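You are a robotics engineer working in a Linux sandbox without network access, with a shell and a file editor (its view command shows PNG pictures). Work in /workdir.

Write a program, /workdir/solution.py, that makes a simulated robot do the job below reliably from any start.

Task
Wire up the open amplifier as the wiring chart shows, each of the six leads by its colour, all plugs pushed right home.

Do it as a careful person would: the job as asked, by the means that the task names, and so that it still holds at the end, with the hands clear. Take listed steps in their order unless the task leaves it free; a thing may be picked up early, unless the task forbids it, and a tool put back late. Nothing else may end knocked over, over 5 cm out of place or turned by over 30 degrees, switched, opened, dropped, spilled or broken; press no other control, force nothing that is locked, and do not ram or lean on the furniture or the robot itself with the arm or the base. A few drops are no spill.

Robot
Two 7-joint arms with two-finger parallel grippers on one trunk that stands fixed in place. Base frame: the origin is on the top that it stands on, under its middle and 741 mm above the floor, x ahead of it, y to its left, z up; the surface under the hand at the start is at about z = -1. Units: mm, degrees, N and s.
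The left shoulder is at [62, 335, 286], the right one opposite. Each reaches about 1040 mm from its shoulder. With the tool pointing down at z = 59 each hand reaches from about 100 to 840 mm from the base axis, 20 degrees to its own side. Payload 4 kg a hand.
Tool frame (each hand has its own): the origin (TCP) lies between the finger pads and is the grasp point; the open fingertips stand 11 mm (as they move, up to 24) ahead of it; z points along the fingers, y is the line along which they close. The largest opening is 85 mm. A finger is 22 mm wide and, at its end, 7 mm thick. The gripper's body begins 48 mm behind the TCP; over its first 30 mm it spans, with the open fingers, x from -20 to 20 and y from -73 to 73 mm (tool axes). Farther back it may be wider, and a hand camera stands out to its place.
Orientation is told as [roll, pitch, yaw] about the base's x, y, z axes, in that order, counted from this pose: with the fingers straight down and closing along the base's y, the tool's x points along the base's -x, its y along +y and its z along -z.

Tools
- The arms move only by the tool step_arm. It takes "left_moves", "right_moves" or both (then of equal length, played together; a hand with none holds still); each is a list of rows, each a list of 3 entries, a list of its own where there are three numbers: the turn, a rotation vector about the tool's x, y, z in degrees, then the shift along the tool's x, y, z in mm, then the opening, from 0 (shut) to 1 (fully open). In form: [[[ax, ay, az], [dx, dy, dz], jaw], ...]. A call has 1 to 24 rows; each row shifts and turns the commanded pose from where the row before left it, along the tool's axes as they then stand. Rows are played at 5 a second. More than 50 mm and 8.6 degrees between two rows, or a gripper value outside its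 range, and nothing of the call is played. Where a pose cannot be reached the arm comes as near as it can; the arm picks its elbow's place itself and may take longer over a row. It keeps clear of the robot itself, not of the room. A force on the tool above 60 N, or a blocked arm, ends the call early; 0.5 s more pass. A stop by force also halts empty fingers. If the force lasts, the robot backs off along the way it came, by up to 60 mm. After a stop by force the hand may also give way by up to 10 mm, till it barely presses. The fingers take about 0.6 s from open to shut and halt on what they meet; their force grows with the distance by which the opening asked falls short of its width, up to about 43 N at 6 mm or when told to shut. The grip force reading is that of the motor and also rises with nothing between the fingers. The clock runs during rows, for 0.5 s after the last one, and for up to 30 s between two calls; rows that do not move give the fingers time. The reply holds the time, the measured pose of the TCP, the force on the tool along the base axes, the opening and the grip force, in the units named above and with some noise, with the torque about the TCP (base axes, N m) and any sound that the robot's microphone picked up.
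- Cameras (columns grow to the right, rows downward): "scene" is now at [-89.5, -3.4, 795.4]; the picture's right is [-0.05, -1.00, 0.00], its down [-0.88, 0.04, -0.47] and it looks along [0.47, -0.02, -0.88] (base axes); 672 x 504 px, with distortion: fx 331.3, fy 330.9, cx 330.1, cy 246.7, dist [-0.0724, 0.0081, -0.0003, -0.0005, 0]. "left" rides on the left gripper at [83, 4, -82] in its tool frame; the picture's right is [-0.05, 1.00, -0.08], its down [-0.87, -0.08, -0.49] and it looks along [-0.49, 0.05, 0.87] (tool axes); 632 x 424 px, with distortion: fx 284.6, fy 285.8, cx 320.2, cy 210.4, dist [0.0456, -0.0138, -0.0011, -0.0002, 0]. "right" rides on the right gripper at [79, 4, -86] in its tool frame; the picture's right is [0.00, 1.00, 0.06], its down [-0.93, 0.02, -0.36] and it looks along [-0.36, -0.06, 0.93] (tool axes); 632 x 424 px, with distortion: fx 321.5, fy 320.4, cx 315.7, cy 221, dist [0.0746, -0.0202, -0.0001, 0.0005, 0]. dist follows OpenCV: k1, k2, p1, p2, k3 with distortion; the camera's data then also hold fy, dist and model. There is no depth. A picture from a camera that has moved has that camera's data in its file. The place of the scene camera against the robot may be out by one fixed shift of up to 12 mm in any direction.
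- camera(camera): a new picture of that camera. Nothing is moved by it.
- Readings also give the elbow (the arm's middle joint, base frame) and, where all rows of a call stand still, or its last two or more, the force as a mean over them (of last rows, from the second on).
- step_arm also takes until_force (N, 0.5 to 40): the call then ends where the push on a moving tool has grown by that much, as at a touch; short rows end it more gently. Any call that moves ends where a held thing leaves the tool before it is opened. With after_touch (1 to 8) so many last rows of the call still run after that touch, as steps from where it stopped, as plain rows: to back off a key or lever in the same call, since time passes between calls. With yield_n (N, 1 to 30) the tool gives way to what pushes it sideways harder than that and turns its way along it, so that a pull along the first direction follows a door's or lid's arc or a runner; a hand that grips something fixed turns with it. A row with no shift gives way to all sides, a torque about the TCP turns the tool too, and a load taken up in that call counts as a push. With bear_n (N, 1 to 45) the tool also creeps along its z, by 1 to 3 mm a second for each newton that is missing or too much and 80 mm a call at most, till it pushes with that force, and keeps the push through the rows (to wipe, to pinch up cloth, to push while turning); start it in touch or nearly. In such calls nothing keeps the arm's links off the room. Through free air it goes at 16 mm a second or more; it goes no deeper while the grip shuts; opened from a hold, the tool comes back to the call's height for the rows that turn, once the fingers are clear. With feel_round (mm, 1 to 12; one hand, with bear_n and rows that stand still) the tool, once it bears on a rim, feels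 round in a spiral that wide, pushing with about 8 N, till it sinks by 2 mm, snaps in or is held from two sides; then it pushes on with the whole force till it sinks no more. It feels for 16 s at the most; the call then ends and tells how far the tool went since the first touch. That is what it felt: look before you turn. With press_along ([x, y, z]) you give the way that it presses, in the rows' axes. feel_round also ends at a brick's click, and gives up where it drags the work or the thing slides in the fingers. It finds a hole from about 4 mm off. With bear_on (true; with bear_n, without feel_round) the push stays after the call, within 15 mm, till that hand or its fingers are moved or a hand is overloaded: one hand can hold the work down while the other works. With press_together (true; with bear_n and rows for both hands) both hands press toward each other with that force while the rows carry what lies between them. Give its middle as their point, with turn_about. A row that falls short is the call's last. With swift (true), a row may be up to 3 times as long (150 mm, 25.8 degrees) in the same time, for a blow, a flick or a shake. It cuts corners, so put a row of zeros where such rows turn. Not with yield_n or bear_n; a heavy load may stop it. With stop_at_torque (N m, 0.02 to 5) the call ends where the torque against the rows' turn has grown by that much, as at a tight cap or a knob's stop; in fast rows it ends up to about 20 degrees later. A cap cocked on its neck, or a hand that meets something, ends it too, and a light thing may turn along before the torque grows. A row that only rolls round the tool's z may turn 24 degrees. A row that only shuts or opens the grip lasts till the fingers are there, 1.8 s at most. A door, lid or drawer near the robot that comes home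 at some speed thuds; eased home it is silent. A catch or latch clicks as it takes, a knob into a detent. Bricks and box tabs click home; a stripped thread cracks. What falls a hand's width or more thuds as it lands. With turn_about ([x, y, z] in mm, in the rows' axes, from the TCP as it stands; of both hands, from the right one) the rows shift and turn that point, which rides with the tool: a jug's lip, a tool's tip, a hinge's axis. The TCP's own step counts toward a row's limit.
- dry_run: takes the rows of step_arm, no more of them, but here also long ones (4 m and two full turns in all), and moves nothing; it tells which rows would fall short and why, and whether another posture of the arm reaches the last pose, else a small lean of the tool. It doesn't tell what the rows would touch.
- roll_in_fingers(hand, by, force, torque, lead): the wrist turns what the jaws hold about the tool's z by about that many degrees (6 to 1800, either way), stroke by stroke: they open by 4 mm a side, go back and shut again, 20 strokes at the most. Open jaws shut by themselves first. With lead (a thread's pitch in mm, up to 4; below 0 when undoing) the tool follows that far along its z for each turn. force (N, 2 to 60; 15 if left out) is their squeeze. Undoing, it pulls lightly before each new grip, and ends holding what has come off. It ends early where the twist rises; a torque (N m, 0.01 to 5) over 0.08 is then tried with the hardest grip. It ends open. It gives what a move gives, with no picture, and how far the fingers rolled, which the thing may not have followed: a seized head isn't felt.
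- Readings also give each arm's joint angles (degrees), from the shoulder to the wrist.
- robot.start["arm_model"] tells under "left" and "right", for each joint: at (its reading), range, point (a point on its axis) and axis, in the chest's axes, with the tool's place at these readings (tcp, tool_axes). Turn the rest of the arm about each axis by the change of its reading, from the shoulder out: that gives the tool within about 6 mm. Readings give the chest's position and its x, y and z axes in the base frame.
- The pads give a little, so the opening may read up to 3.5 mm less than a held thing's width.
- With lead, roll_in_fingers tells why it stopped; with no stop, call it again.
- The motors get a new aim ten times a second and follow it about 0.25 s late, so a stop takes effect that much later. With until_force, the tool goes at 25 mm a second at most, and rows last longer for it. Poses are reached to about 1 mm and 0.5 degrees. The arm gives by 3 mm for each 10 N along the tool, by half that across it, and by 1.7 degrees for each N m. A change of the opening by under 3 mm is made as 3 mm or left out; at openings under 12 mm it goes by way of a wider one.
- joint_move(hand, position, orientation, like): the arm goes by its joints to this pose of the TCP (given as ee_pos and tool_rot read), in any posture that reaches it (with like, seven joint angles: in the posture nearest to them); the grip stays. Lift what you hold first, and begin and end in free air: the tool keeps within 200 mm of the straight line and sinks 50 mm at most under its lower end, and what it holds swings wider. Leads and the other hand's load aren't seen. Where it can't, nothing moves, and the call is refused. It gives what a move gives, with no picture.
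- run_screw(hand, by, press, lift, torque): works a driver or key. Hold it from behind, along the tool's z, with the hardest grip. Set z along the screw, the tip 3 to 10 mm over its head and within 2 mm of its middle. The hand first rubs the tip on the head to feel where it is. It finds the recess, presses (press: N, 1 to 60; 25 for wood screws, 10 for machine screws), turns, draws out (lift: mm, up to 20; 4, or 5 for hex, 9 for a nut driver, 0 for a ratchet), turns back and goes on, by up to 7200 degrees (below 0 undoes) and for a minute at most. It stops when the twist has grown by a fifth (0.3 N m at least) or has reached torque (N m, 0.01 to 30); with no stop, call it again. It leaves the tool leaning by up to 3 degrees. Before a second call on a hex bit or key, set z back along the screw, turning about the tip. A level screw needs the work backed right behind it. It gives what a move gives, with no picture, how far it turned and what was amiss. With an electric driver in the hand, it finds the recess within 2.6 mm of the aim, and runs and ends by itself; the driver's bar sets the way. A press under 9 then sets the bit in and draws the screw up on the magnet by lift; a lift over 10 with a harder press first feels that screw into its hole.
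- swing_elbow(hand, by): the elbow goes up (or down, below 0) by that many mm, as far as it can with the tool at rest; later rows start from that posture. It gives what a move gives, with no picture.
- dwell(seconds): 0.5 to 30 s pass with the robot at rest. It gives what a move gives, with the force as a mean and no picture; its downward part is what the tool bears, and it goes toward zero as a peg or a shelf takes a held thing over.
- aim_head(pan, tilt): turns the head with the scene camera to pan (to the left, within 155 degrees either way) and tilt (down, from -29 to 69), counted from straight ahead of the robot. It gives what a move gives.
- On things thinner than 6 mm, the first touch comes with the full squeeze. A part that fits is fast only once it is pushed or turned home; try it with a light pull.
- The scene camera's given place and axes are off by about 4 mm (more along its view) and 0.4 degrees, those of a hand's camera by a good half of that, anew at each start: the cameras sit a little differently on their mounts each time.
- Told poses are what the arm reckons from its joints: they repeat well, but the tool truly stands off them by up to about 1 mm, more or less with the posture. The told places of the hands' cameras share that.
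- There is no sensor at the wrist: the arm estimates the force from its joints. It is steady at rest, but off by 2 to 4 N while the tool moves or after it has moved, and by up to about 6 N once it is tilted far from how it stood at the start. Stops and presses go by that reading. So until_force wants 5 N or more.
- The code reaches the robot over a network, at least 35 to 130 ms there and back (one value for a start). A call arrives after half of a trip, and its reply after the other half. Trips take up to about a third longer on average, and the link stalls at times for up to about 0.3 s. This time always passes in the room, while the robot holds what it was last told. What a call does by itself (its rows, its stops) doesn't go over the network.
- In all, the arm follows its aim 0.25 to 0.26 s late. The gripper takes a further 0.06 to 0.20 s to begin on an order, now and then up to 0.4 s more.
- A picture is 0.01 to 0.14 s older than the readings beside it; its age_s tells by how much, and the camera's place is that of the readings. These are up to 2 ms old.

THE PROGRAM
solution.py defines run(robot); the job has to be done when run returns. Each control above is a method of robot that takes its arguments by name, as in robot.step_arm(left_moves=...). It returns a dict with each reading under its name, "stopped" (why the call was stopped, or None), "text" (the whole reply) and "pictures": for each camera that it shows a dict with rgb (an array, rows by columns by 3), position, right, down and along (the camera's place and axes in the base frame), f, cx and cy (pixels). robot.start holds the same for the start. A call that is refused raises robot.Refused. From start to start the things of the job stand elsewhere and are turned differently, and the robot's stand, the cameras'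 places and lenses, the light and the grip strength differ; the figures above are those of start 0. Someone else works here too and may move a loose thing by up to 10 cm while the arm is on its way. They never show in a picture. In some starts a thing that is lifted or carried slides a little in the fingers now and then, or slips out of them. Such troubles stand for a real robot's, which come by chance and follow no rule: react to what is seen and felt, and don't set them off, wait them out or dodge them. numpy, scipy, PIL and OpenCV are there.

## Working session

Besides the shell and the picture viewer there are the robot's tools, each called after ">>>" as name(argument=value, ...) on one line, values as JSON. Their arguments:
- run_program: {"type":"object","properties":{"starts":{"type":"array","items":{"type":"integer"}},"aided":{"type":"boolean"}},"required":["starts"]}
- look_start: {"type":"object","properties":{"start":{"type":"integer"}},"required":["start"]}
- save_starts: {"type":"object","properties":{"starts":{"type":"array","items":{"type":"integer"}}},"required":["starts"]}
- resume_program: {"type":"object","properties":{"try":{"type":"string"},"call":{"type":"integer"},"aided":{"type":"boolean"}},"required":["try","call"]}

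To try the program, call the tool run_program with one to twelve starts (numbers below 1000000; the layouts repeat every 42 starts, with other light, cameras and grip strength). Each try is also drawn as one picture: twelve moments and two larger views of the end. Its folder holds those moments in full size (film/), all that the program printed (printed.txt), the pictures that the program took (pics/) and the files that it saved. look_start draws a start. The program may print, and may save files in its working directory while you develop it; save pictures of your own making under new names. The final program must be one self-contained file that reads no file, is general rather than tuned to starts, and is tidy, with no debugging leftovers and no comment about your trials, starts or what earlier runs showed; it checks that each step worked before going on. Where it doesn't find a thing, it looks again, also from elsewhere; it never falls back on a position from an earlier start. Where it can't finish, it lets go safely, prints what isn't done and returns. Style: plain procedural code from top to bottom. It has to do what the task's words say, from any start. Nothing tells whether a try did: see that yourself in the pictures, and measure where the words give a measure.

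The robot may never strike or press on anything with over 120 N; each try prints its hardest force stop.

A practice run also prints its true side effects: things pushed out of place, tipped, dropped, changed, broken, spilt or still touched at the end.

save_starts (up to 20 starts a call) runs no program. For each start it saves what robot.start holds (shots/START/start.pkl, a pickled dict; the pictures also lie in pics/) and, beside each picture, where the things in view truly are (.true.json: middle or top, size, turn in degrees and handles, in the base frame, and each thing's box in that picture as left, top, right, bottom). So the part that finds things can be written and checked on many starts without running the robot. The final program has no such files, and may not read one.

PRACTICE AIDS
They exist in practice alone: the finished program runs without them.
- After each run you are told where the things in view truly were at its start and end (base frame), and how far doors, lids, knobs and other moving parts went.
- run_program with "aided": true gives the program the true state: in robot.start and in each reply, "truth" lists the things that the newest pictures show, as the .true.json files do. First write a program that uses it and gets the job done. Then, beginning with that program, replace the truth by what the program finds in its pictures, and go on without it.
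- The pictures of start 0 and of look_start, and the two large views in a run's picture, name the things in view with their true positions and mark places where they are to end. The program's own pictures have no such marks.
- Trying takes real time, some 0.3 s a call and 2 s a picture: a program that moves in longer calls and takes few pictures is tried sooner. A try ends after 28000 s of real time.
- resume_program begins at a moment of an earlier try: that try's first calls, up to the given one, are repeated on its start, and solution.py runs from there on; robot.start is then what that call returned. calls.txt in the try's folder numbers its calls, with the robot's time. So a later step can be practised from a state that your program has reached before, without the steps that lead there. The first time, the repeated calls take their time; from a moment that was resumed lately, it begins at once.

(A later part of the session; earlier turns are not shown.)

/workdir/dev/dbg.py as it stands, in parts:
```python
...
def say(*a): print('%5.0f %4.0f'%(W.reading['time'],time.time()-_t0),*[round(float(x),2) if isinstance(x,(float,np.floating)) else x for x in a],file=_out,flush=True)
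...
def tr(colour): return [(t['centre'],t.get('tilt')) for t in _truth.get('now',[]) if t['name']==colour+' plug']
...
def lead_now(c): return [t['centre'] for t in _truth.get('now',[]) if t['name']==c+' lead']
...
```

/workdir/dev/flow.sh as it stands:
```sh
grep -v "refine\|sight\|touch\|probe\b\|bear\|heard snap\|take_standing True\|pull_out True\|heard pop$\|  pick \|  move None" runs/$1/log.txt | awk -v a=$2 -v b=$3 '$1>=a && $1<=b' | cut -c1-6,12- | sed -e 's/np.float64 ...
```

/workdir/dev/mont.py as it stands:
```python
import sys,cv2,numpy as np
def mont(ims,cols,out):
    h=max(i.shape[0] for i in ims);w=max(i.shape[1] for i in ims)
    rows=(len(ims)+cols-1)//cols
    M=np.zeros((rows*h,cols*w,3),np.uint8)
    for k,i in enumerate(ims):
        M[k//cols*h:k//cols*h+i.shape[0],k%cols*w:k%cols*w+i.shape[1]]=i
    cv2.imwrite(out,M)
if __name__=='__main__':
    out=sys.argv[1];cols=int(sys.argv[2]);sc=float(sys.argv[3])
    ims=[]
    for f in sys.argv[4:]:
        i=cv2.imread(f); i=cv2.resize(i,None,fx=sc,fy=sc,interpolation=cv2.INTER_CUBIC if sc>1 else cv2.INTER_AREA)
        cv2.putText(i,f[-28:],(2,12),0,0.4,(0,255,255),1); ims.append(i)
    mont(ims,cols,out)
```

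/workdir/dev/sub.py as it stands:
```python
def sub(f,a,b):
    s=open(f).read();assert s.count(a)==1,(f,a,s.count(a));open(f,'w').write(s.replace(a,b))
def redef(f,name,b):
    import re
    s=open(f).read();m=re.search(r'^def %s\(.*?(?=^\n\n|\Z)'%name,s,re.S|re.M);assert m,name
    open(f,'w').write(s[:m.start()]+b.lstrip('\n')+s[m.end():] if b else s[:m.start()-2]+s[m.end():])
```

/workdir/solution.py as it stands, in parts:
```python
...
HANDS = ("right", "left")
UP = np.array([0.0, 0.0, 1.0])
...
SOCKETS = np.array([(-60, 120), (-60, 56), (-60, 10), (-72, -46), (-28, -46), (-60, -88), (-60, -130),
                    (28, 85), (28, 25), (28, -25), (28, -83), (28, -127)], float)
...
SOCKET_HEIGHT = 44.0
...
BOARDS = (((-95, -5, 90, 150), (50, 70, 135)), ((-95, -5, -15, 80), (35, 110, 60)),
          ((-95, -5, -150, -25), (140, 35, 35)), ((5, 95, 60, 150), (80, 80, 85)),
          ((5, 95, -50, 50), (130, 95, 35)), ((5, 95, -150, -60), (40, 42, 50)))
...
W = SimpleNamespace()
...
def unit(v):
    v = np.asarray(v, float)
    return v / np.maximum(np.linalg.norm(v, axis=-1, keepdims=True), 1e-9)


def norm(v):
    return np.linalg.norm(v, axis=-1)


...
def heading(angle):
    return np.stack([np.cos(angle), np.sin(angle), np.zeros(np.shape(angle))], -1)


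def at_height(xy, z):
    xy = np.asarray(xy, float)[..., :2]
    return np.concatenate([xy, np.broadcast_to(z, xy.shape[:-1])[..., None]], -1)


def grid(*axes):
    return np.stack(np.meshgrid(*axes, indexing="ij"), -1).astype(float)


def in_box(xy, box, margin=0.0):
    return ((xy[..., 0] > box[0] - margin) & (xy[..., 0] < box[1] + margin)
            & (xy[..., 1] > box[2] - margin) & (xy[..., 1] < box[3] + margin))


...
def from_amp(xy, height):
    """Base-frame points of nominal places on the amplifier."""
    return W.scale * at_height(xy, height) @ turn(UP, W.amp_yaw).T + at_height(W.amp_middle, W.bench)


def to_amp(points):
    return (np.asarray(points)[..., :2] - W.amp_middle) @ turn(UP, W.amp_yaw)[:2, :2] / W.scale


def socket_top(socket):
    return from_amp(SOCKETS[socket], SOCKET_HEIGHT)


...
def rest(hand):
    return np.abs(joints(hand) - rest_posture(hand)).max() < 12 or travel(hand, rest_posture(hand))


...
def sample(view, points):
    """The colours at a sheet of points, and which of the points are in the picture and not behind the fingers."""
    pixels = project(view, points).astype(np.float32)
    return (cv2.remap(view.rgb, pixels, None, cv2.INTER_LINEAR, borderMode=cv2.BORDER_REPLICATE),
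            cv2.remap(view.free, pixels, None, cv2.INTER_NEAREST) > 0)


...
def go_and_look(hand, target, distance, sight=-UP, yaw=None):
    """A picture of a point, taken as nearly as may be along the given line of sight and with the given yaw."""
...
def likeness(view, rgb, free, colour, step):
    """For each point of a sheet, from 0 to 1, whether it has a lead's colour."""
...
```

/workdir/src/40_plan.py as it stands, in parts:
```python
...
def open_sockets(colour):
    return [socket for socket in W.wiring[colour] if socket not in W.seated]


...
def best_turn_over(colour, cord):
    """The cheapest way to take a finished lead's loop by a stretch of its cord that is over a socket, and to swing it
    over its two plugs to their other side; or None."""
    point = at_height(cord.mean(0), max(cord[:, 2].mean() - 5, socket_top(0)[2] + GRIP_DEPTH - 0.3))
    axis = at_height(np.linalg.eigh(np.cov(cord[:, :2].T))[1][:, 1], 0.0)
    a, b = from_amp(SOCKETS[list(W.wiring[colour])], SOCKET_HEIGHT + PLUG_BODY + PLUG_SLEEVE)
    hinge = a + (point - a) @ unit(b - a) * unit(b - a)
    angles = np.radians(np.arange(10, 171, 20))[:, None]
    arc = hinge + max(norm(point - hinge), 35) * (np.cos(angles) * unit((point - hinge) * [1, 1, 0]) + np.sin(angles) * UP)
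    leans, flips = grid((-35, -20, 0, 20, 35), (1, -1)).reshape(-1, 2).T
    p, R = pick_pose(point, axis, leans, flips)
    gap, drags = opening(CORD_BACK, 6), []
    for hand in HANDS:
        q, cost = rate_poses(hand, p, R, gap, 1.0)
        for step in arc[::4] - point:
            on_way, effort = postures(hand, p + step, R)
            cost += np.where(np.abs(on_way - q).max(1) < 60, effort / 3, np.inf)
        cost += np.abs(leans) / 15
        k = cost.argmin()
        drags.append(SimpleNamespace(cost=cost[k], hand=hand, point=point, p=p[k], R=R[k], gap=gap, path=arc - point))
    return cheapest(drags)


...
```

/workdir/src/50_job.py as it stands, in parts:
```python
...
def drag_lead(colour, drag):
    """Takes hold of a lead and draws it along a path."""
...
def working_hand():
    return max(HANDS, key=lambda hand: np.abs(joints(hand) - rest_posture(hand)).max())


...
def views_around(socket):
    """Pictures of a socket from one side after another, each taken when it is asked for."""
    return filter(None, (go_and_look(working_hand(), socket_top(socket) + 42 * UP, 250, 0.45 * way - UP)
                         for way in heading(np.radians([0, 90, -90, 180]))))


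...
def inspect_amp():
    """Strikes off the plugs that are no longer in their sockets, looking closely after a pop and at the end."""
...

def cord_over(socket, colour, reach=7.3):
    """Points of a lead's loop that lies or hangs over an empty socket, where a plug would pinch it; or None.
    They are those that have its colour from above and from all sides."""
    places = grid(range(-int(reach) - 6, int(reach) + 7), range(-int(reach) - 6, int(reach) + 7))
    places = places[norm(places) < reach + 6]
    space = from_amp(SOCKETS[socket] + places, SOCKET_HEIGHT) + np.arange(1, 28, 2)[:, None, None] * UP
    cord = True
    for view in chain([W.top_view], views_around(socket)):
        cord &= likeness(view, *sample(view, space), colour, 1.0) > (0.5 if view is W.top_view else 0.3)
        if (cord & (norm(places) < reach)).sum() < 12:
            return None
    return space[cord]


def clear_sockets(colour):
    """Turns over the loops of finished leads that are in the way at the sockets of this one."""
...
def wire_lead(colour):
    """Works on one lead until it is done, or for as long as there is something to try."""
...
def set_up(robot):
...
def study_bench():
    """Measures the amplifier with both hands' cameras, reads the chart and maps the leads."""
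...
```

>>> run_program(starts=[333,300,304,326], aided=true)

```text
start 333: the program ran to its end; ended at 818 s after 403 calls; force stops 0; side effects: none; picture: runs/039_start333/film.png
truly, at the start (base frame, mm): yellow lead middle [157.0, 213.0, -2.0]; yellow plug middle [109.0, 143.0, 2.0], turned -8.0 degrees; yellow plug middle [205.0, 140.0, 2.0], turned -169.0 degrees; red lead middle [196.0, -273.0, -2.0]; red plug middle [146.0, -216.0, 2.0], turned 5.0 degrees; red plug middle [223.0, -189.0, 2.0], turned 6.0 degrees; white lead middle [295.0, 377.0, -2.0]; white plug middle [286.0, 286.0, 2.0], turned 28.0 degrees; white plug middle [350.0, 336.0, 2.0], turned -12.0 degrees; green lead middle [341.0, -217.0, -2.0]; green plug middle [277.0, -188.0, 2.0], turned 30.0 degrees; green plug middle [315.0, -129.0, 2.0], turned 40.0 degrees; blue lead middle [425.0, 317.0, -2.0]; blue plug middle [398.0, 237.0, 2.0], turned -165.0 degrees; blue plug middle [501.0, 265.0, 2.0], turned -147.0 degrees; purple lead middle [417.0, -257.0, -2.0]
truly, at the end (base frame, mm): yellow lead middle [157.0, 213.0, -2.0]; yellow plug middle [109.0, 143.0, 2.0], turned -8.0 degrees; yellow plug middle [205.0, 140.0, 2.0], turned -169.0 degrees; red lead middle [356.0, 6.0, 70.0]; red plug middle [391.0, 41.0, 47.0], turned -84.0 degrees; red plug middle [341.0, 17.0, 47.0], turned -149.0 degrees; white lead middle [295.0, 377.0, -2.0]; white plug middle [286.0, 286.0, 2.0], turned 28.0 degrees; white plug middle [350.0, 336.0, 2.0], turned -12.0 degrees; green lead middle [341.0, -216.0, -2.0]; green plug middle [290.0, -181.0, 2.0], turned 13.0 degrees; green plug middle [315.0, -129.0, 2.0], turned 67.0 degrees; blue lead middle [351.0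, 14.0, 66.0]; blue plug middle [395.0, -12.0, 47.0], turned -102.0 degrees; blue plug middle [315.0, -24.0, 47.0], turned -86.0 degrees; purple lead middle [417.0, -257.0, -2.0]

start 300: the program ran to its end; ended at 758 s after 391 calls; force stops 0; side effects: none; picture: runs/039_start300/film.png
truly, at the start (base frame, mm): yellow lead middle [180.0, 288.0, -7.0]; yellow plug middle [125.0, 229.0, -3.0], turned -25.0 degrees; yellow plug middle [197.0, 214.0, -3.0], turned -162.0 degrees; red lead middle [82.0, -178.0, -6.0]; red plug middle [101.0, -125.0, -3.0], turned -51.0 degrees; red plug middle [126.0, -105.0, -3.0], turned 153.0 degrees; white lead middle [285.0, 315.0, -7.0]; white plug middle [288.0, 239.0, -3.0], turned 144.0 degrees; white plug middle [326.0, 248.0, -3.0], turned 177.0 degrees; green lead middle [456.0, -250.0, -5.0]; green plug middle [390.0, -187.0, -3.0], turned 49.0 degrees; green plug middle [415.0, -257.0, -3.0], turned 41.0 degrees; blue lead middle [455.0, 303.0, -6.0]; blue plug middle [436.0, 221.0, -3.0], turned -23.0 degrees; blue plug middle [423.0, 261.0, -3.0], turned 176.0 degrees; purple lead middle [506.0, -208.0, -5.0]
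truly, at the end (base frame, mm): yellow lead middle [180.0, 288.0, -7.0]; yellow plug middle [125.0, 229.0, -3.0], turned -25.0 degrees; yellow plug middle [197.0, 214.0, -3.0], turned -162.0 degrees; red lead middle [320.0, 32.0, 86.0]; red plug middle [321.0, -3.0, 43.0], turned -170.0 degrees; red plug middle [371.0, 22.0, 42.0], turned -158.0 degrees; white lead middle [285.0, 315.0, -7.0]; white plug middle [288.0, 239.0, -3.0], turned 144.0 degrees; white plug middle [326.0, 248.0, -3.0], turned 177.0 degrees; green lead middle [456.0, -250.0, -5.0]; green plug middle [390.0, -187.0, -3.0], turned 49.0 degrees; green plug middle [415.0, -257.0, -3.0], turned 41.0 degrees; blue lead middle [322.0, -34.0, 91.0]; blue plug middle [296.0, -45.0, 42.0], turned -83.0 degrees; blue plug middle [377.0, -30.0, 43.0], turned -178.0 degrees; purple lead middle [506.0, -208.0, -5.0]

start 304: the program ran to its end; ended at 740 s after 425 calls; force stops 0; side effects: none; picture: runs/039_start304/film.png
truly, at the start (base frame, mm): red lead middle [262.0, -28.0, -3.0]; red plug middle [188.0, -9.0, 1.0], turned -105.0 degrees; red plug middle [238.0, 56.0, 1.0], turned 29.0 degrees; white lead middle [288.0, 558.0, -3.0]; white plug middle [224.0, 483.0, 1.0], turned 121.0 degrees; white plug middle [343.0, 490.0, 1.0], turned -165.0 degrees; green lead middle [409.0, -70.0, 1.0]; green plug middle [341.0, -81.0, 1.0], turned 72.0 degrees; green plug middle [328.0, -27.0, 1.0], turned 72.0 degrees; blue lead middle [377.0, 536.0, -3.0]; blue plug middle [402.0, 453.0, 1.0], turned 42.0 degrees; blue plug middle [434.0, 495.0, 1.0], turned -154.0 degrees; purple lead middle [477.0, -95.0, -2.0]; purple plug middle [452.0, -33.0, 1.0], turned 166.0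 degrees; purple plug middle [514.0, -14.0, 1.0], turned 15.0 degrees; open amplifier middle [335.0, 245.0, 26.0], turned -89.0 degrees
truly, at the end (base frame, mm): yellow lead middle [104.0, 472.0, -3.0]; yellow plug middle [138.0, 398.0, 1.0], turned 50.0 degrees; yellow plug middle [171.0, 436.0, 1.0], turned -157.0 degrees; red lead middle [323.0, 183.0, 79.0]; red plug middle [312.0, 199.0, 51.0], turned 158.0 degrees; red plug middle [368.0, 221.0, 50.0], turned 135.0 degrees; white lead middle [288.0, 558.0, -3.0]; white plug middle [343.0, 490.0, 1.0], turned -165.0 degrees; green lead middle [409.0, -70.0, 1.0]; green plug middle [341.0, -81.0, 1.0], turned 72.0 degrees; green plug middle [328.0, -27.0, 1.0], turned 72.0 degrees; blue lead middle [324.0, 192.0, 73.0]; blue plug middle [368.0, 163.0, 50.0], turned -83.0 degrees; blue plug middle [281.0, 156.0, 50.0], turned -81.0 degrees; purple lead middle [477.0, -95.0, -2.0]; purple plug middle [452.0, -33.0, 1.0], turned 166.0 degrees

start 326: the program ran to its end; ended at 689 s after 332 calls; force stops 0; side effects: none; picture: runs/039_start326/film.png
truly, at the start (base frame, mm): yellow lead middle [159.0, 296.0, -4.0]; yellow plug middle [155.0, 212.0, -1.0], turned -151.0 degrees; yellow plug middle [212.0, 245.0, -1.0], turned -149.0 degrees; red lead middle [147.0, -279.0, -3.0]; red plug middle [170.0, -205.0, -1.0], turned -16.0 degrees; red plug middle [128.0, -217.0, -1.0], turned 1.0 degrees; white lead middle [289.0, 282.0, -4.0]; white plug middle [280.0, 201.0, -1.0], turned 16.0 degrees; white plug middle [312.0, 211.0, -1.0], turned 161.0 degrees; green lead middle [364.0, -297.0, -4.0]; green plug middle [312.0, -237.0, -1.0], turned -164.0 degrees; green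 plug middle [348.0, -220.0, -1.0], turned 36.0 degrees; blue lead middle [348.0, 286.0, -4.0]; blue plug middle [349.0, 190.0, -1.0], turned -15.0 degrees; blue plug middle [421.0, 278.0, -1.0], turned -125.0 degrees; purple lead middle [448.0, -276.0, -4.0]
truly, at the end (base frame, mm): yellow lead middle [159.0, 296.0, -4.0]; yellow plug middle [155.0, 212.0, -1.0], turned -151.0 degrees; yellow plug middle [212.0, 245.0, -1.0], turned -149.0 degrees; red lead middle [285.0, -30.0, 106.0]; red plug middle [320.0, -26.0, 45.0], turned 168.0 degrees; red plug middle [273.0, -56.0, 45.0], turned -6.0 degrees; white lead middle [289.0, 282.0, -4.0]; white plug middle [280.0, 201.0, -1.0], turned 16.0 degrees; white plug middle [312.0, 211.0, -1.0], turned 161.0 degrees; green lead middle [364.0, -297.0, -4.0]; green plug middle [312.0, -237.0, -1.0], turned -164.0 degrees; green plug middle [348.0, -220.0, -1.0], turned 36.0 degrees; blue lead middle [286.0, -98.0, 112.0]; blue plug middle [252.0, -102.0, 45.0], turned -13.0 degrees; blue plug middle [332.0, -79.0, 45.0], turned 165.0 degrees; purple lead middle [448.0, -276.0, -4.0]
```

```bash
cd /workdir; for r in 333 300 304 326; do echo == $r; grep "take_up\|PUSH\|LOOP?\|TURNOVER\|dragged\|AFTER\|SNAG\|closed\|AMP\|INSPECT\|felt" runs/039_start$r/log.txt | cut -c1-6,12- | sed -e 's/np.float64//g; s/  */ /g; s/array//g' | cut -c1-210; done
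```

```text
== 333
 143 take_up [-11.8 0. 19.1] skew 0.0 back 12.5 gap 12.0 34.0 tip z 1.56 ([223.0, -189.0, 2.0], 90) call 41
 205 take_up [ 5.2 -0. 33.6] skew -0.22 back 19.3 gap 12.0 34.1 tip z 1.58 ([428.0, -129.0, 2.0], 90) call 62
 289 PUSH 4 True left probes 1 shoulder 0 lean 45.0 tip 1.58 err (([0., 0., 7.]), 1, 1) call 100
 326 take_up [ 6.4 0. 32.5] skew 0.44 back 19.3 gap 12.0 33.6 tip z 1.6 ([173.0, 1.0, 2.0], 90) call 121
 377 PUSH 9 True left probes 1 shoulder 0 lean 40.0 tip 1.6 err (([0., 0., 7.]), 1, 1) call 162
 404 LOOP? 5 red True (2812, ([ 5.7, -9.1, 8.8])) #30-33
 404 TURNOVER red [[346.0, 8.0, 92.0]] ('right', ([302.1, -34.9, 41.4]), ([-29.8, 62.9, 31.7]), (5.826203510470837))
 420 closed 0.0 0.0 [0.1 1.5 1.1]
 427 dragged [([391.0, 41.0, 47.0], 1), ([341.0, 17.0, 47.0], 0)] call 190
 430 AFTER red [[346.0, 8.0, 81.0]] [([391.0, 41.0, 47.0], 1), ([341.0, 17.0, 47.0], 0)] #34
 442 LOOP? 5 red True (1998, ([ 0. , 3.8, 10.7])) #35-38
 442 TURNOVER red [[346.0, 8.0, 81.0]] ('right', ([298.3, -18.6, 41.4]), ([-20.9, 44.1, 30.9]), (5.775771302848901))
 455 closed 0.0 0.0 [ 0.4 0.3 -1.9]
 461 dragged [([391.0, 41.0, 47.0], 1), ([341.0, 17.0, 47.0], 1)] call 212
 464 AFTER red [[350.0, 7.0, 79.0]] [([391.0, 41.0, 47.0], 1), ([341.0, 17.0, 47.0], 1)] #39
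 471 LOOP? 10 red False False #40-41
 481 LOOP? 5 red False False #42-43
 488 LOOP? 5 red False False #44-45
 534 take_up [ 3.4 -0. 33.6] skew -0.44 back 19.3 gap 12.0 34.1 tip z 1.43 ([499.0, 261.0, 2.0], 90) call 243
 618 PUSH 5 True left probes 1 shoulder 1 lean 50.0 tip 1.43 err (([0., 1., 7.]), 1, 0) call 282
 667 take_up [ 5.6 -0. 25.2] skew 0.0 back 12.5 gap 12.0 34.6 tip z 7.02 ([202.0, 83.0, 5.0], 65) call 306
 707 take_up [ 5.6 -0. 24.6] skew 0.0 back 12.5 gap 12.0 33.7 tip z 4.48 ([172.0, 31.0, 4.0], 73) call 328
 745 take_up [ 6.8 -0. 31.5] skew -0.6 back 19.3 gap 12.0 33.2 tip z 5.84 ([175.0, 31.0, 4.0], 75) call 351
 799 PUSH 10 True right probes 1 shoulder 1 lean 40.0 tip 5.84 err (([0., 0., 6.]), 1, 2) call 394
== 300
 123 take_up [15.1 -0. 19.7] skew 0.0 back 12.5 gap 11.9 33.9 tip z 3.77 ([103.0, -125.0, -3.0], 90) call 40
 198 take_up [ 6. -0. 33.1] skew -0.22 back 19.3 gap 11.9 33.8 tip z 0.87 ([281.0, -250.0, -3.0], 90) call 62
 268 PUSH 4 True left probes 1 shoulder 1 lean 45.0 tip 0.87 err (([0., 0., 7.]), 2, 1) call 105
 304 take_up [ 5.4 0. 25.3] skew 0.0 back 12.5 gap 11.9 33.4 tip z 1.97 ([163.0, -38.0, -2.0], 85) call 126
 347 take_up [ 9.3 0. 31.5] skew -0.44 back 19.3 gap 11.9 34.2 tip z 4.57 ([176.0, -67.0, -2.0], 84) call 149
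 399 PUSH 9 True left probes 1 shoulder 1 lean 35.0 tip 4.57 err (([-2.2, 0.5, 8. ]), 4, 0) call 197
 421 LOOP? 2 red False False #35-36
 432 LOOP? 2 red False False #37-39
 466 take_up [ 2.1 0. 34.1] skew 0.44 back 19.3 gap 11.9 33.9 tip z 1.32 ([439.0, 217.0, -3.0], 91) call 228
 545 PUSH 5 True left probes 1 shoulder 0 lean 55.0 tip 1.32 err (([-0.2, 1. , 7. ]), 1, 0) call 269
 583 take_up [ 5.9 0. 25.6] skew 0.0 back 12.5 gap 11.9 33.9 tip z 6.02 ([192.0, 21.0, 0.0], 72) call 291
 626 take_up [ 6.4 0. 25.7] skew 0.0 back 12.5 gap 11.9 34.2 tip z 4.36 ([169.0, -102.0, -1.0], 76) call 313
 685 take_up [ 9. 0. 33.3] skew -0.6 back 19.3 gap 11.9 33.5 tip z 4.73 ([213.0, -147.0, -3.0], 90) call 338
 737 PUSH 10 True right probes 1 shoulder 0 lean 35.0 tip 4.73 err (([0., 0., 7.]), 7, 4) call 378
 754 LOOP? 6 blue False False #62-62
 755 LOOP? 6 blue False False #63-63
== 304
 131 take_up [ 6.5 0. 33.7] skew 0.22 back 19.3 gap 13.3 33.1 tip z 1.27 ([187.0, -11.0, 1.0], 90) call 45
 202 PUSH 4 True left probes 1 shoulder 0 lean 45.0 tip 1.27 err (([-0.9, 0.3, 7. ]), 1, 1) call 88
 252 take_up [ 6.8 0. 34.4] skew -0.44 back 19.3 gap 12.9 32.6 tip z 7.84 ([149.0, 215.0, 4.0], 75) call 114
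 315 PUSH 9 True right probes 1 shoulder 1 lean 45.0 tip 7.84 err (([0., 0., 9.]), 3, 0) call 170
 344 LOOP? 2 red True (468, ([14. , -5.1, 7.2])) #28-31
 344 TURNOVER red [[316.0, 228.0, 66.0]] ('right', ([287.6, 247.9, 43.8]), ([ 42.5, -106.8, 37.8]), (6.782158111410488))
 354 closed 0.0 2.3 [-0.9 1. 0.4]
 368 dragged [([312.0, 198.0, 51.0], 2), ([368.0, 221.0, 50.0], 0)] call 198
 371 AFTER red [[321.0, 188.0, 99.0]] [([312.0, 198.0, 51.0], 2), ([368.0, 221.0, 50.0], 0)] #32
 387 LOOP? 5 red True (1161, ([ -0.7, -11.7, 11.5])) #33-36
 387 TURNOVER red [[321.0, 188.0, 99.0]] ('right', ([291.4, 143.7, 53. ]), ([-33.2, 83.5, 26.1]), (2.6556371231866645))
 396 closed 0.0 0.0 [ 0.1 0. -0.1]
 402 dragged [([312.0, 198.0, 51.0], 1), ([368.0, 221.0, 50.0], 0)] call 220
 405 AFTER red [[321.0, 187.0, 95.0]] [([312.0, 198.0, 51.0], 1), ([368.0, 221.0, 50.0], 0)] #37
 420 LOOP? 5 red True (1765, ([ 5.1, -12.1, 13.2])) #38-41
 420 TURNOVER red [[321.0, 187.0, 95.0]] ('right', ([292.8, 147.6, 52.4]), ([-31.1, 78.1, 26.2]), (3.1395682842672223))
 429 closed 0.0 0.0 [0.1 0.5 0.4]
 436 dragged [([312.0, 198.0, 51.0], 3), ([368.0, 221.0, 50.0], 0)] call 242
 439 AFTER red [[323.0, 182.0, 80.0]] [([312.0, 198.0, 51.0], 3), ([368.0, 221.0, 50.0], 0)] #42
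 487 take_up [ 6.3 0. 33.7] skew -0.44 back 19.3 gap 13.3 33.0 tip z 1.38 ([431.0, 491.0, 1.0], 90) call 263
 572 PUSH 5 True left probes 1 shoulder 0 lean 45.0 tip 1.38 err (([ 0., -0., 8.]), 1, 0) call 302
 631 take_up [ 8.7 -0. 33.7] skew -0.6 back 19.3 gap 12.9 32.8 tip z 8.6 ([146.0, 231.0, 3.0], 79) call 327
 721 PUSH 10 True right probes 7 shoulder 1 lean 40.0 tip 8.6 err (([-2.6, -2.5, 9. ]), 12, 1) call 415
== 326
 130 take_up [-12.1 0. 19.3] skew 0.0 back 12.5 gap 12.1 25.9 tip z 1.64 ([171.0, -205.0, -1.0], 90) call 41
 192 take_up [ 4.9 -0. 32.9] skew -0.22 back 19.3 gap 12.1 25.4 tip z 1.36 ([201.0, -282.0, -1.0], 90) call 66
 259 PUSH 4 True right probes 1 shoulder 0 lean 45.0 tip 1.36 err (([-0.9, -0.3, 8. ]), 1, 0) call 103
 307 take_up [ 2.5 -0. 21.3] skew 0.0 back 1.0 gap 12.1 25.9 tip z 1.74 ([184.0, -135.0, 3.0], 63) call 126
 350 take_up [ 7.3 0. 31.8] skew -0.44 back 19.3 gap 12.4 25.8 tip z 9.09 ([177.0, -147.0, 3.0], 66) call 147
 395 PUSH 9 True left probes 1 shoulder 0 lean 40.0 tip 9.09 err (([-0.8, 0.6, 8. ]), 2, 2) call 184
 463 take_up [ 2.3 -0. 33.9] skew -0.44 back 19.3 gap 12.4 26.1 tip z 1.2 ([344.0, 190.0, -1.0], 90) call 210
 550 PUSH 5 True left probes 1 shoulder 0 lean 55.0 tip 1.2 err (([-1.9, 0.7, 8. ]), 2, 1) call 252
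 607 take_up [ 5.6 -0. 33.5] skew -0.6 back 19.3 gap 12.4 25.5 tip z 1.41 ([56.0, -105.0, -1.0], 89) call 277
 652 PUSH 10 True right probes 1 shoulder 0 lean 45.0 tip 1.41 err (([0., 0., 8.]), 3, 1) call 315
 670 LOOP? 6 blue False False #49-49
 671 LOOP? 11 blue False False #50-50
 673 LOOP? 6 blue False False #51-51
 675 LOOP? 11 blue False False #52-52
```

```bash
cd /workdir && cat dev/pics.py dev/zoom.py dev/off.py; python dev/pics.py 039_start333 0.8 29 30 31 32 33 34 35 39
```

```text
import sys,pickle,cv2,numpy as np
sys.path.insert(0,'dev')
from mont import mont
log,w=pickle.load(open('runs/'+sys.argv[1]+'/log.pkl','rb'));sc=float(sys.argv[2]);ims=[]
for n in sys.argv[3:]:
    i=cv2.resize(np.asarray(log[int(n)][1]['rgb'],np.uint8)[...,::-1],None,fx=sc,fy=sc,interpolation=cv2.INTER_AREA);cv2.putText(i,n,(2,14),0,0.5,(0,255,255),1);ims.append(i)
mont(ims,min(len(ims),int(2.01/sc)),'/tmp/m.png')
exec(open('dev/off.py').read())
ims=[]
for spec in sys.argv[1:]:
    d,s,*ns=spec.split(':');V=load('runs/'+d);top=socket_top(int(s))
    for n in ns:
        v=V[int(n)];c=project(v,top+8*UP);k=300/(v.focal[0]*62/norm(v.place-top))
        im=cv2.warpAffine(v.rgb,np.array([[k,0,150-k*c[0]],[0,k,150-k*c[1]]]),(300,300),flags=cv2.INTER_CUBIC)
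        im=np.clip(im*1.15,0,255).astype(np.uint8)[...,::-1]
        if v.axes[1,2]>0: im=im[::-1,::-1]
        im=im.copy();t=min([(norm(np.array(x['centre'])-top),x['centre'][2]) for x in v.truth or [] if 'plug' in x['name']],default=(0,0))
        cv2.putText(im,'%s:%s z%d'%(d[9:],n,t[1]),(2,14),0,0.5,(0,255,255),1);ims.append(im)
mont(ims,min(len(ims),5),'/tmp/m.png')
import pickle,glob,sys,time
sys.path.insert(0,'dev')
from mont import mont
exec(''.join(open(f).read() for f in sorted(glob.glob('src/*.py'))))
np.set_printoptions(precision=2,suppress=True,linewidth=200)
def load(d):
    log,w=pickle.load(open(d+'/log.pkl','rb'))
    vars(W).clear();W.white=dict.fromkeys(HANDS,np.array([1.05,1.03,.92]));vars(W).update(w);W.clutter=np.zeros(MAP_XY.shape[:2],bool);update_heights()
    V=[]
    for cam,pic,rd,tr in log:
        W.reading=rd;v=as_view(cam,pic);v.truth=tr;v.reading=rd;V.append(v)
    return V
_load=load
def load(d):
    V=_load(d)
    if '011_' in d or '010_' in d:
        for h in HANDS: W.white[h]=np.median([x[2]/x[2].mean() for v in [v for v in V if v.camera==h][:3] for x in find_holes(v,5)],0)
    return V
```

View /tmp/m.png

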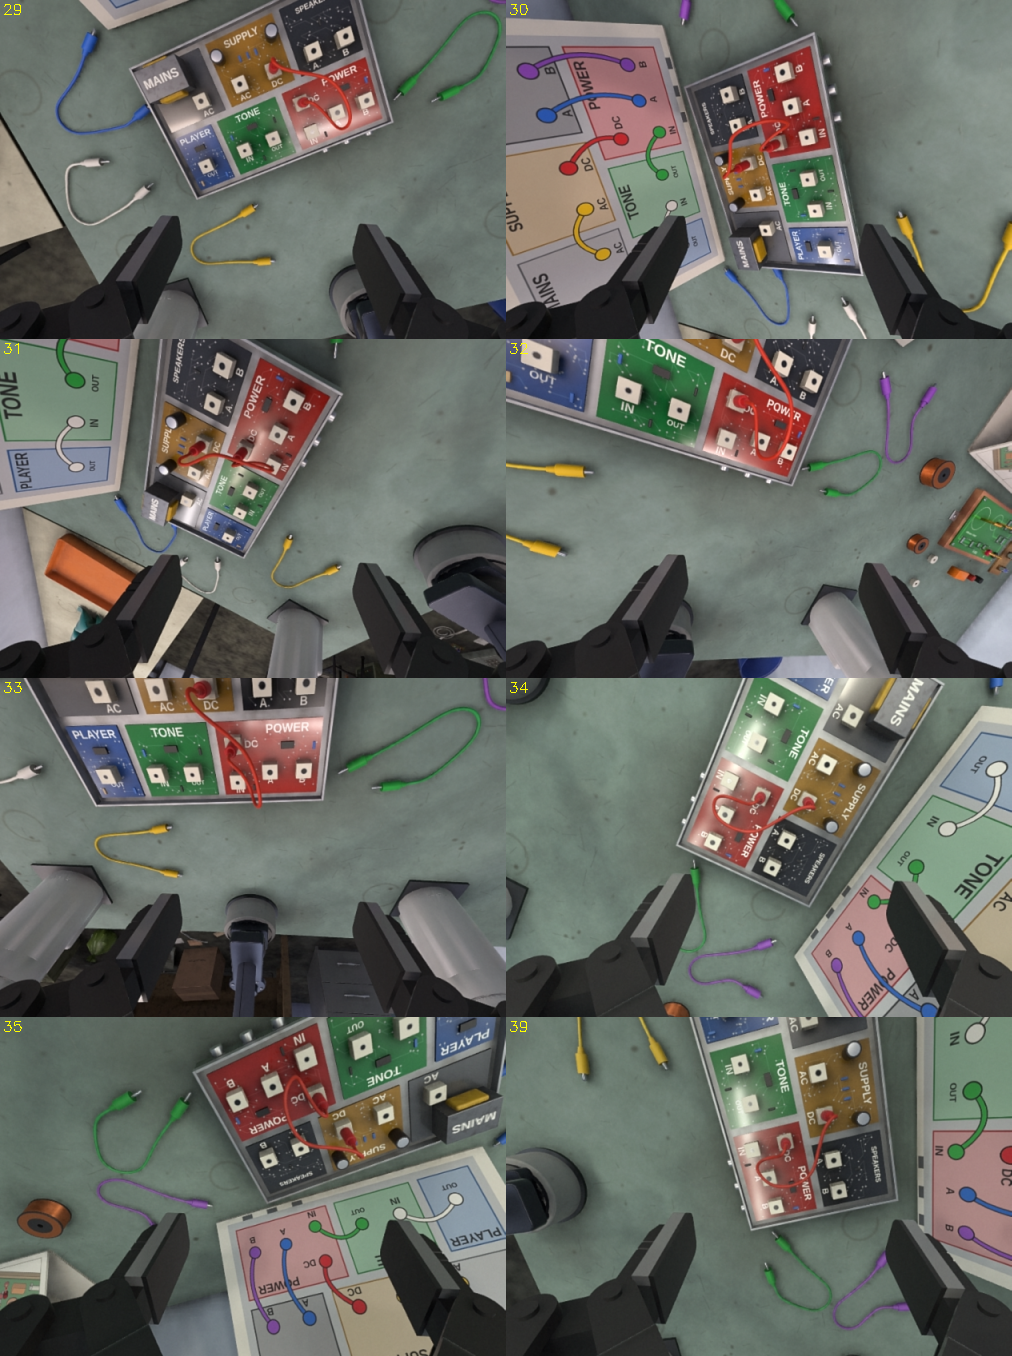

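```bash
cd /workdir && cat > /tmp/e.py <<'EOF'
exec(open('dev/sub.py').read())
redef('src/50_job.py','cord_over','''def cord_over(socket, colour):
    """Points of a lead's loop that lies or hangs over an empty socket, where a plug would pinch it; or None.
    They are those that have its colour from above and from all sides."""
    places = grid(range(-7, 8), range(-7, 8))
    face = from_amp(SOCKETS[socket] + places[norm(places) < 7.5], SOCKET_HEIGHT)
    space, cord = face + np.arange(1, 28, 2)[:, None, None] * UP, True
    for view in chain([W.top_view], views_around(socket)):
        cord &= likeness(view, *sample(view, space), colour, 1.0) > (0.5 if view is W.top_view else 0.3)
        if cord.sum() < 12:
            return None
    return space[cord]
''')
sub('src/40_plan.py','''    hinge = a + (point - a) @ unit(b - a) * unit(b - a)
    angles = np.radians(np.arange(10, 171, 20))[:, None]
    arc = hinge + max(norm(point - hinge), 35) * (np.cos(angles) * unit((point - hinge) * [1, 1, 0]) + np.sin(angles) * UP)
''','''    hinge = a + np.clip((point - a) @ unit(b - a), 0, norm(b - a)) * unit(b - a)
    near, far = unit((point - hinge) * [1, 1, 0]), unit(np.cross(UP, b - a))
    far *= -1 if far @ near > 0 else 1
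    ways = unit(np.vstack([np.linspace(near + 0.3 * UP, UP, 4), np.linspace(UP, far + 0.2 * UP, 5)[1:]]))
    arc = hinge + max(norm(point - hinge), 45) * ways * [1, 1, 0.8]
''')
EOF
python /tmp/e.py; cat dev/sub.py; cat > dev/test2.py <<'EOF'


# ---- test: lay loops over sockets, then turn them over
def hull(lead):
    mid=socket_top(list(W.wiring[lead])).mean(0)
    space=mid+at_height(grid(np.arange(-110,111,2),np.arange(-110,111,2)).reshape(-1,2),0)+np.arange(0,130,2)[:,None,None]*UP
    cord=True;inf=0
    for v in [W.top_view]+[go_and_look(working_hand(),mid+50*UP,280,0.5*w-UP) for w in heading(np.radians([0,100,-100]))]:
        if not v: continue
        rgb,free=sample(v,space);lk=likeness(v,rgb,free,lead,1.0)>0.3
        ray=space-v.place;hit=to_amp(v.place+ray*(W.bench+32*W.scale-v.place[2])/ray[...,2:])
        cord&=lk|~free;inf=inf+(lk&~in_box(hit,BOARDS[2 if lead=='red' else 0][0],4))
    return space[cord&(inf>=2)]
def lay_over(lead,s):
    c=hull(lead);ends=from_amp(SOCKETS[list(W.wiring[lead])],76);t=socket_top(s)+4*UP
    d=norm(c[:,None]-ends);c,d=c[d.min(1)>35],d[d.min(1)>35]
    if not len(c): return False
    want=norm(t-ends);i=(np.abs((d[:,0]-d[:,1])-(want[0]-want[1]))+0.5*np.maximum(want.min()-d.min(1),0)).argmin()
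    cord=c[norm(c-c[i])<9]
    if len(cord)<4: return False
    drag=best_turn_over(lead,cord)
    if not drag: return False
    over=at_height((drag.point+t)/2,max(drag.point[2],ends[0,2]+35))
    drag.path=np.vstack([np.linspace(drag.point+10*UP,over,4),np.linspace(over,t+38*UP,4),np.linspace(t+30*UP,t+4*UP,3)])-drag.point
    drag_lead(lead,drag);inspect_amp();say('  LAID',lead,s,lead_now(lead),'#%d'%(len(_log)-1));return True
def _run(robot):
    set_up(robot);study_bench();W.turned_over=[]
    lead,socks=(('red',(2,3,8,5,10,2,3,8)),('blue',(6,11,3,9,6,11)))[int(W.amp_middle[0]*10)%3==0]
    wire_lead(lead)
    for s in socks:
        if open_sockets(lead): break
        if lay_over(lead,s):
            W.turned_over=[]
            clear_sockets(next(c for c in W.wiring if s in W.wiring[c]));say('  AFTER',lead,s,W.turned_over,lead_now(lead),tr(lead),'#%d'%(len(_log)-1))
    for h in HANDS: rest(h)
EOF
cat src/*.py dev/dbg.py dev/test2.py > solution.py && python -m py_compile solution.py
```

```text
def sub(f,a,b):
    s=open(f).read();assert s.count(a)==1,(f,a,s.count(a));open(f,'w').write(s.replace(a,b))
def redef(f,name,b):
    import re
    s=open(f).read();m=re.search(r'^def %s\(.*?(?=^\n\n|\Z)'%name,s,re.S|re.M);assert m,name
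    open(f,'w').write(s[:m.start()]+b.lstrip('\n')+s[m.end():] if b else s[:m.start()-2]+s[m.end():])
```

>>> run_program(starts=[333,300,304,326], aided=true)

```text
start 333: the program ran to its end; ended at 901 s after 446 calls; force stops 0; side effects: none; picture: runs/040_start333/film.png
truly, at the start (base frame, mm): yellow lead middle [157.0, 213.0, -2.0]; yellow plug middle [109.0, 143.0, 2.0], turned -8.0 degrees; yellow plug middle [205.0, 140.0, 2.0], turned -169.0 degrees; red lead middle [196.0, -273.0, -2.0]; red plug middle [146.0, -216.0, 2.0], turned 5.0 degrees; red plug middle [223.0, -189.0, 2.0], turned 6.0 degrees; white lead middle [295.0, 377.0, -2.0]; white plug middle [286.0, 286.0, 2.0], turned 28.0 degrees; white plug middle [350.0, 336.0, 2.0], turned -12.0 degrees; green lead middle [341.0, -217.0, -2.0]; green plug middle [277.0, -188.0, 2.0], turned 30.0 degrees; green plug middle [315.0, -129.0, 2.0], turned 40.0 degrees; blue lead middle [425.0, 317.0, -2.0]; blue plug middle [398.0, 237.0, 2.0], turned -165.0 degrees; blue plug middle [501.0, 265.0, 2.0], turned -147.0 degrees; purple lead middle [417.0, -257.0, -2.0]
truly, at the end (base frame, mm): yellow lead middle [157.0, 213.0, -2.0]; yellow plug middle [109.0, 143.0, 2.0], turned -8.0 degrees; yellow plug middle [205.0, 140.0, 2.0], turned -169.0 degrees; red lead middle [196.0, -273.0, -2.0]; red plug middle [146.0, -216.0, 2.0], turned 5.0 degrees; red plug middle [223.0, -189.0, 2.0], turned 6.0 degrees; white lead middle [295.0, 377.0, -2.0]; white plug middle [286.0, 286.0, 2.0], turned 28.0 degrees; white plug middle [350.0, 336.0, 2.0], turned -12.0 degrees; green lead middle [341.0, -217.0, -2.0]; green plug middle [277.0, -188.0, 2.0], turned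 30.0 degrees; green plug middle [315.0, -129.0, 2.0], turned 40.0 degrees; blue lead middle [333.0, -41.0, 81.0]; blue plug middle [395.0, -13.0, 48.0], turned -108.0 degrees; blue plug middle [314.0, -24.0, 48.0], turned 20.0 degrees; purple lead middle [417.0, -257.0, -2.0]

start 300: the program ran to its end; ended at 634 s after 345 calls; force stops 0; side effects: none; picture: runs/040_start300/film.png
truly, at the start (base frame, mm): yellow lead middle [180.0, 288.0, -7.0]; yellow plug middle [125.0, 229.0, -3.0], turned -25.0 degrees; yellow plug middle [197.0, 214.0, -3.0], turned -162.0 degrees; red lead middle [82.0, -178.0, -6.0]; red plug middle [101.0, -125.0, -3.0], turned -51.0 degrees; red plug middle [126.0, -105.0, -3.0], turned 153.0 degrees; white lead middle [285.0, 315.0, -7.0]; white plug middle [288.0, 239.0, -3.0], turned 144.0 degrees; white plug middle [326.0, 248.0, -3.0], turned 177.0 degrees; green lead middle [456.0, -250.0, -5.0]; green plug middle [390.0, -187.0, -3.0], turned 49.0 degrees; green plug middle [415.0, -257.0, -3.0], turned 41.0 degrees; blue lead middle [455.0, 303.0, -6.0]; blue plug middle [436.0, 221.0, -3.0], turned -23.0 degrees; blue plug middle [423.0, 261.0, -3.0], turned 176.0 degrees; purple lead middle [506.0, -208.0, -5.0]
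truly, at the end (base frame, mm): yellow lead middle [180.0, 288.0, -7.0]; yellow plug middle [125.0, 229.0, -3.0], turned -25.0 degrees; yellow plug middle [197.0, 214.0, -3.0], turned -162.0 degrees; red lead middle [354.0, 22.0, 85.0]; red plug middle [321.0, -2.0, 43.0], turned -170.0 degrees; red plug middle [371.0, 22.0, 43.0], turned -101.0 degrees; white lead middle [285.0, 315.0, -7.0]; white plug middle [288.0, 239.0, -3.0], turned 144.0 degrees; white plug middle [326.0, 248.0, -3.0], turned 177.0 degrees; green lead middle [456.0, -250.0, -5.0]; green plug middle [390.0, -187.0, -3.0], turned 49.0 degrees; green plug middle [415.0, -257.0, -3.0], turned 41.0 degrees; blue lead middle [455.0, 303.0, -6.0]; blue plug middle [436.0, 221.0, -3.0], turned -23.0 degrees; blue plug middle [423.0, 261.0, -3.0], turned 176.0 degrees; purple lead middle [506.0, -208.0, -5.0]

start 304: the program ran to its end; ended at 798 s after 427 calls; force stops 0; side effects: none; picture: runs/040_start304/film.png
truly, at the start (base frame, mm): red lead middle [262.0, -28.0, -3.0]; red plug middle [188.0, -9.0, 1.0], turned -105.0 degrees; red plug middle [238.0, 56.0, 1.0], turned 29.0 degrees; white lead middle [288.0, 558.0, -3.0]; white plug middle [224.0, 483.0, 1.0], turned 121.0 degrees; white plug middle [343.0, 490.0, 1.0], turned -165.0 degrees; green lead middle [409.0, -70.0, 1.0]; green plug middle [341.0, -81.0, 1.0], turned 72.0 degrees; green plug middle [328.0, -27.0, 1.0], turned 72.0 degrees; blue lead middle [377.0, 536.0, -3.0]; blue plug middle [402.0, 453.0, 1.0], turned 42.0 degrees; blue plug middle [434.0, 495.0, 1.0], turned -154.0 degrees; purple lead middle [477.0, -95.0, -2.0]; purple plug middle [452.0, -33.0, 1.0], turned 166.0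 degrees; purple plug middle [514.0, -14.0, 1.0], turned 15.0 degrees; open amplifier middle [335.0, 245.0, 26.0], turned -89.0 degrees
truly, at the end (base frame, mm): yellow lead middle [104.0, 472.0, -3.0]; yellow plug middle [138.0, 398.0, 1.0], turned 50.0 degrees; yellow plug middle [171.0, 436.0, 1.0], turned -157.0 degrees; red lead middle [321.0, 212.0, 82.0]; red plug middle [312.0, 198.0, 51.0], turned 121.0 degrees; red plug middle [367.0, 222.0, 52.0], turned 107.0 degrees; white lead middle [288.0, 558.0, -3.0]; white plug middle [343.0, 490.0, 1.0], turned -165.0 degrees; green lead middle [409.0, -70.0, 1.0]; green plug middle [341.0, -81.0, 1.0], turned 72.0 degrees; green plug middle [328.0, -27.0, 1.0], turned 72.0 degrees; blue lead middle [377.0, 536.0, -3.0]; blue plug middle [402.0, 453.0, 1.0], turned 42.0 degrees; blue plug middle [434.0, 495.0, 1.0], turned -154.0 degrees; purple lead middle [477.0, -95.0, -2.0]; purple plug middle [452.0, -33.0, 1.0], turned 166.0 degrees

start 326: the program ran to its end; ended at 734 s after 392 calls; force stops 0; side effects: none; picture: runs/040_start326/film.png
truly, at the start (base frame, mm): yellow lead middle [159.0, 296.0, -4.0]; yellow plug middle [155.0, 212.0, -1.0], turned -151.0 degrees; yellow plug middle [212.0, 245.0, -1.0], turned -149.0 degrees; red lead middle [147.0, -279.0, -3.0]; red plug middle [170.0, -205.0, -1.0], turned -16.0 degrees; red plug middle [128.0, -217.0, -1.0], turned 1.0 degrees; white lead middle [289.0, 282.0, -4.0]; white plug middle [280.0, 201.0, -1.0], turned 16.0 degrees; white plug middle [312.0, 211.0, -1.0], turned 161.0 degrees; green lead middle [364.0, -297.0, -4.0]; green plug middle [312.0, -237.0, -1.0], turned -164.0 degrees; green plug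 middle [348.0, -220.0, -1.0], turned 36.0 degrees; blue lead middle [348.0, 286.0, -4.0]; blue plug middle [349.0, 190.0, -1.0], turned -15.0 degrees; blue plug middle [421.0, 278.0, -1.0], turned -125.0 degrees; purple lead middle [448.0, -276.0, -4.0]
truly, at the end (base frame, mm): yellow lead middle [159.0, 296.0, -4.0]; yellow plug middle [155.0, 212.0, -1.0], turned -151.0 degrees; yellow plug middle [212.0, 245.0, -1.0], turned -149.0 degrees; red lead middle [279.0, -15.0, 53.0]; red plug middle [310.0, -6.0, 27.0], turned 153.0 degrees; red plug middle [273.0, -56.0, 46.0], turned 23.0 degrees; white lead middle [289.0, 282.0, -4.0]; white plug middle [280.0, 201.0, -1.0], turned 16.0 degrees; white plug middle [312.0, 211.0, -1.0], turned 161.0 degrees; green lead middle [364.0, -297.0, -4.0]; green plug middle [312.0, -237.0, -1.0], turned -164.0 degrees; green plug middle [348.0, -220.0, -1.0], turned 36.0 degrees; blue lead middle [348.0, 286.0, -4.0]; blue plug middle [349.0, 190.0, -1.0], turned -15.0 degrees; blue plug middle [421.0, 278.0, -1.0], turned -125.0 degrees; purple lead middle [448.0, -276.0, -4.0]
```

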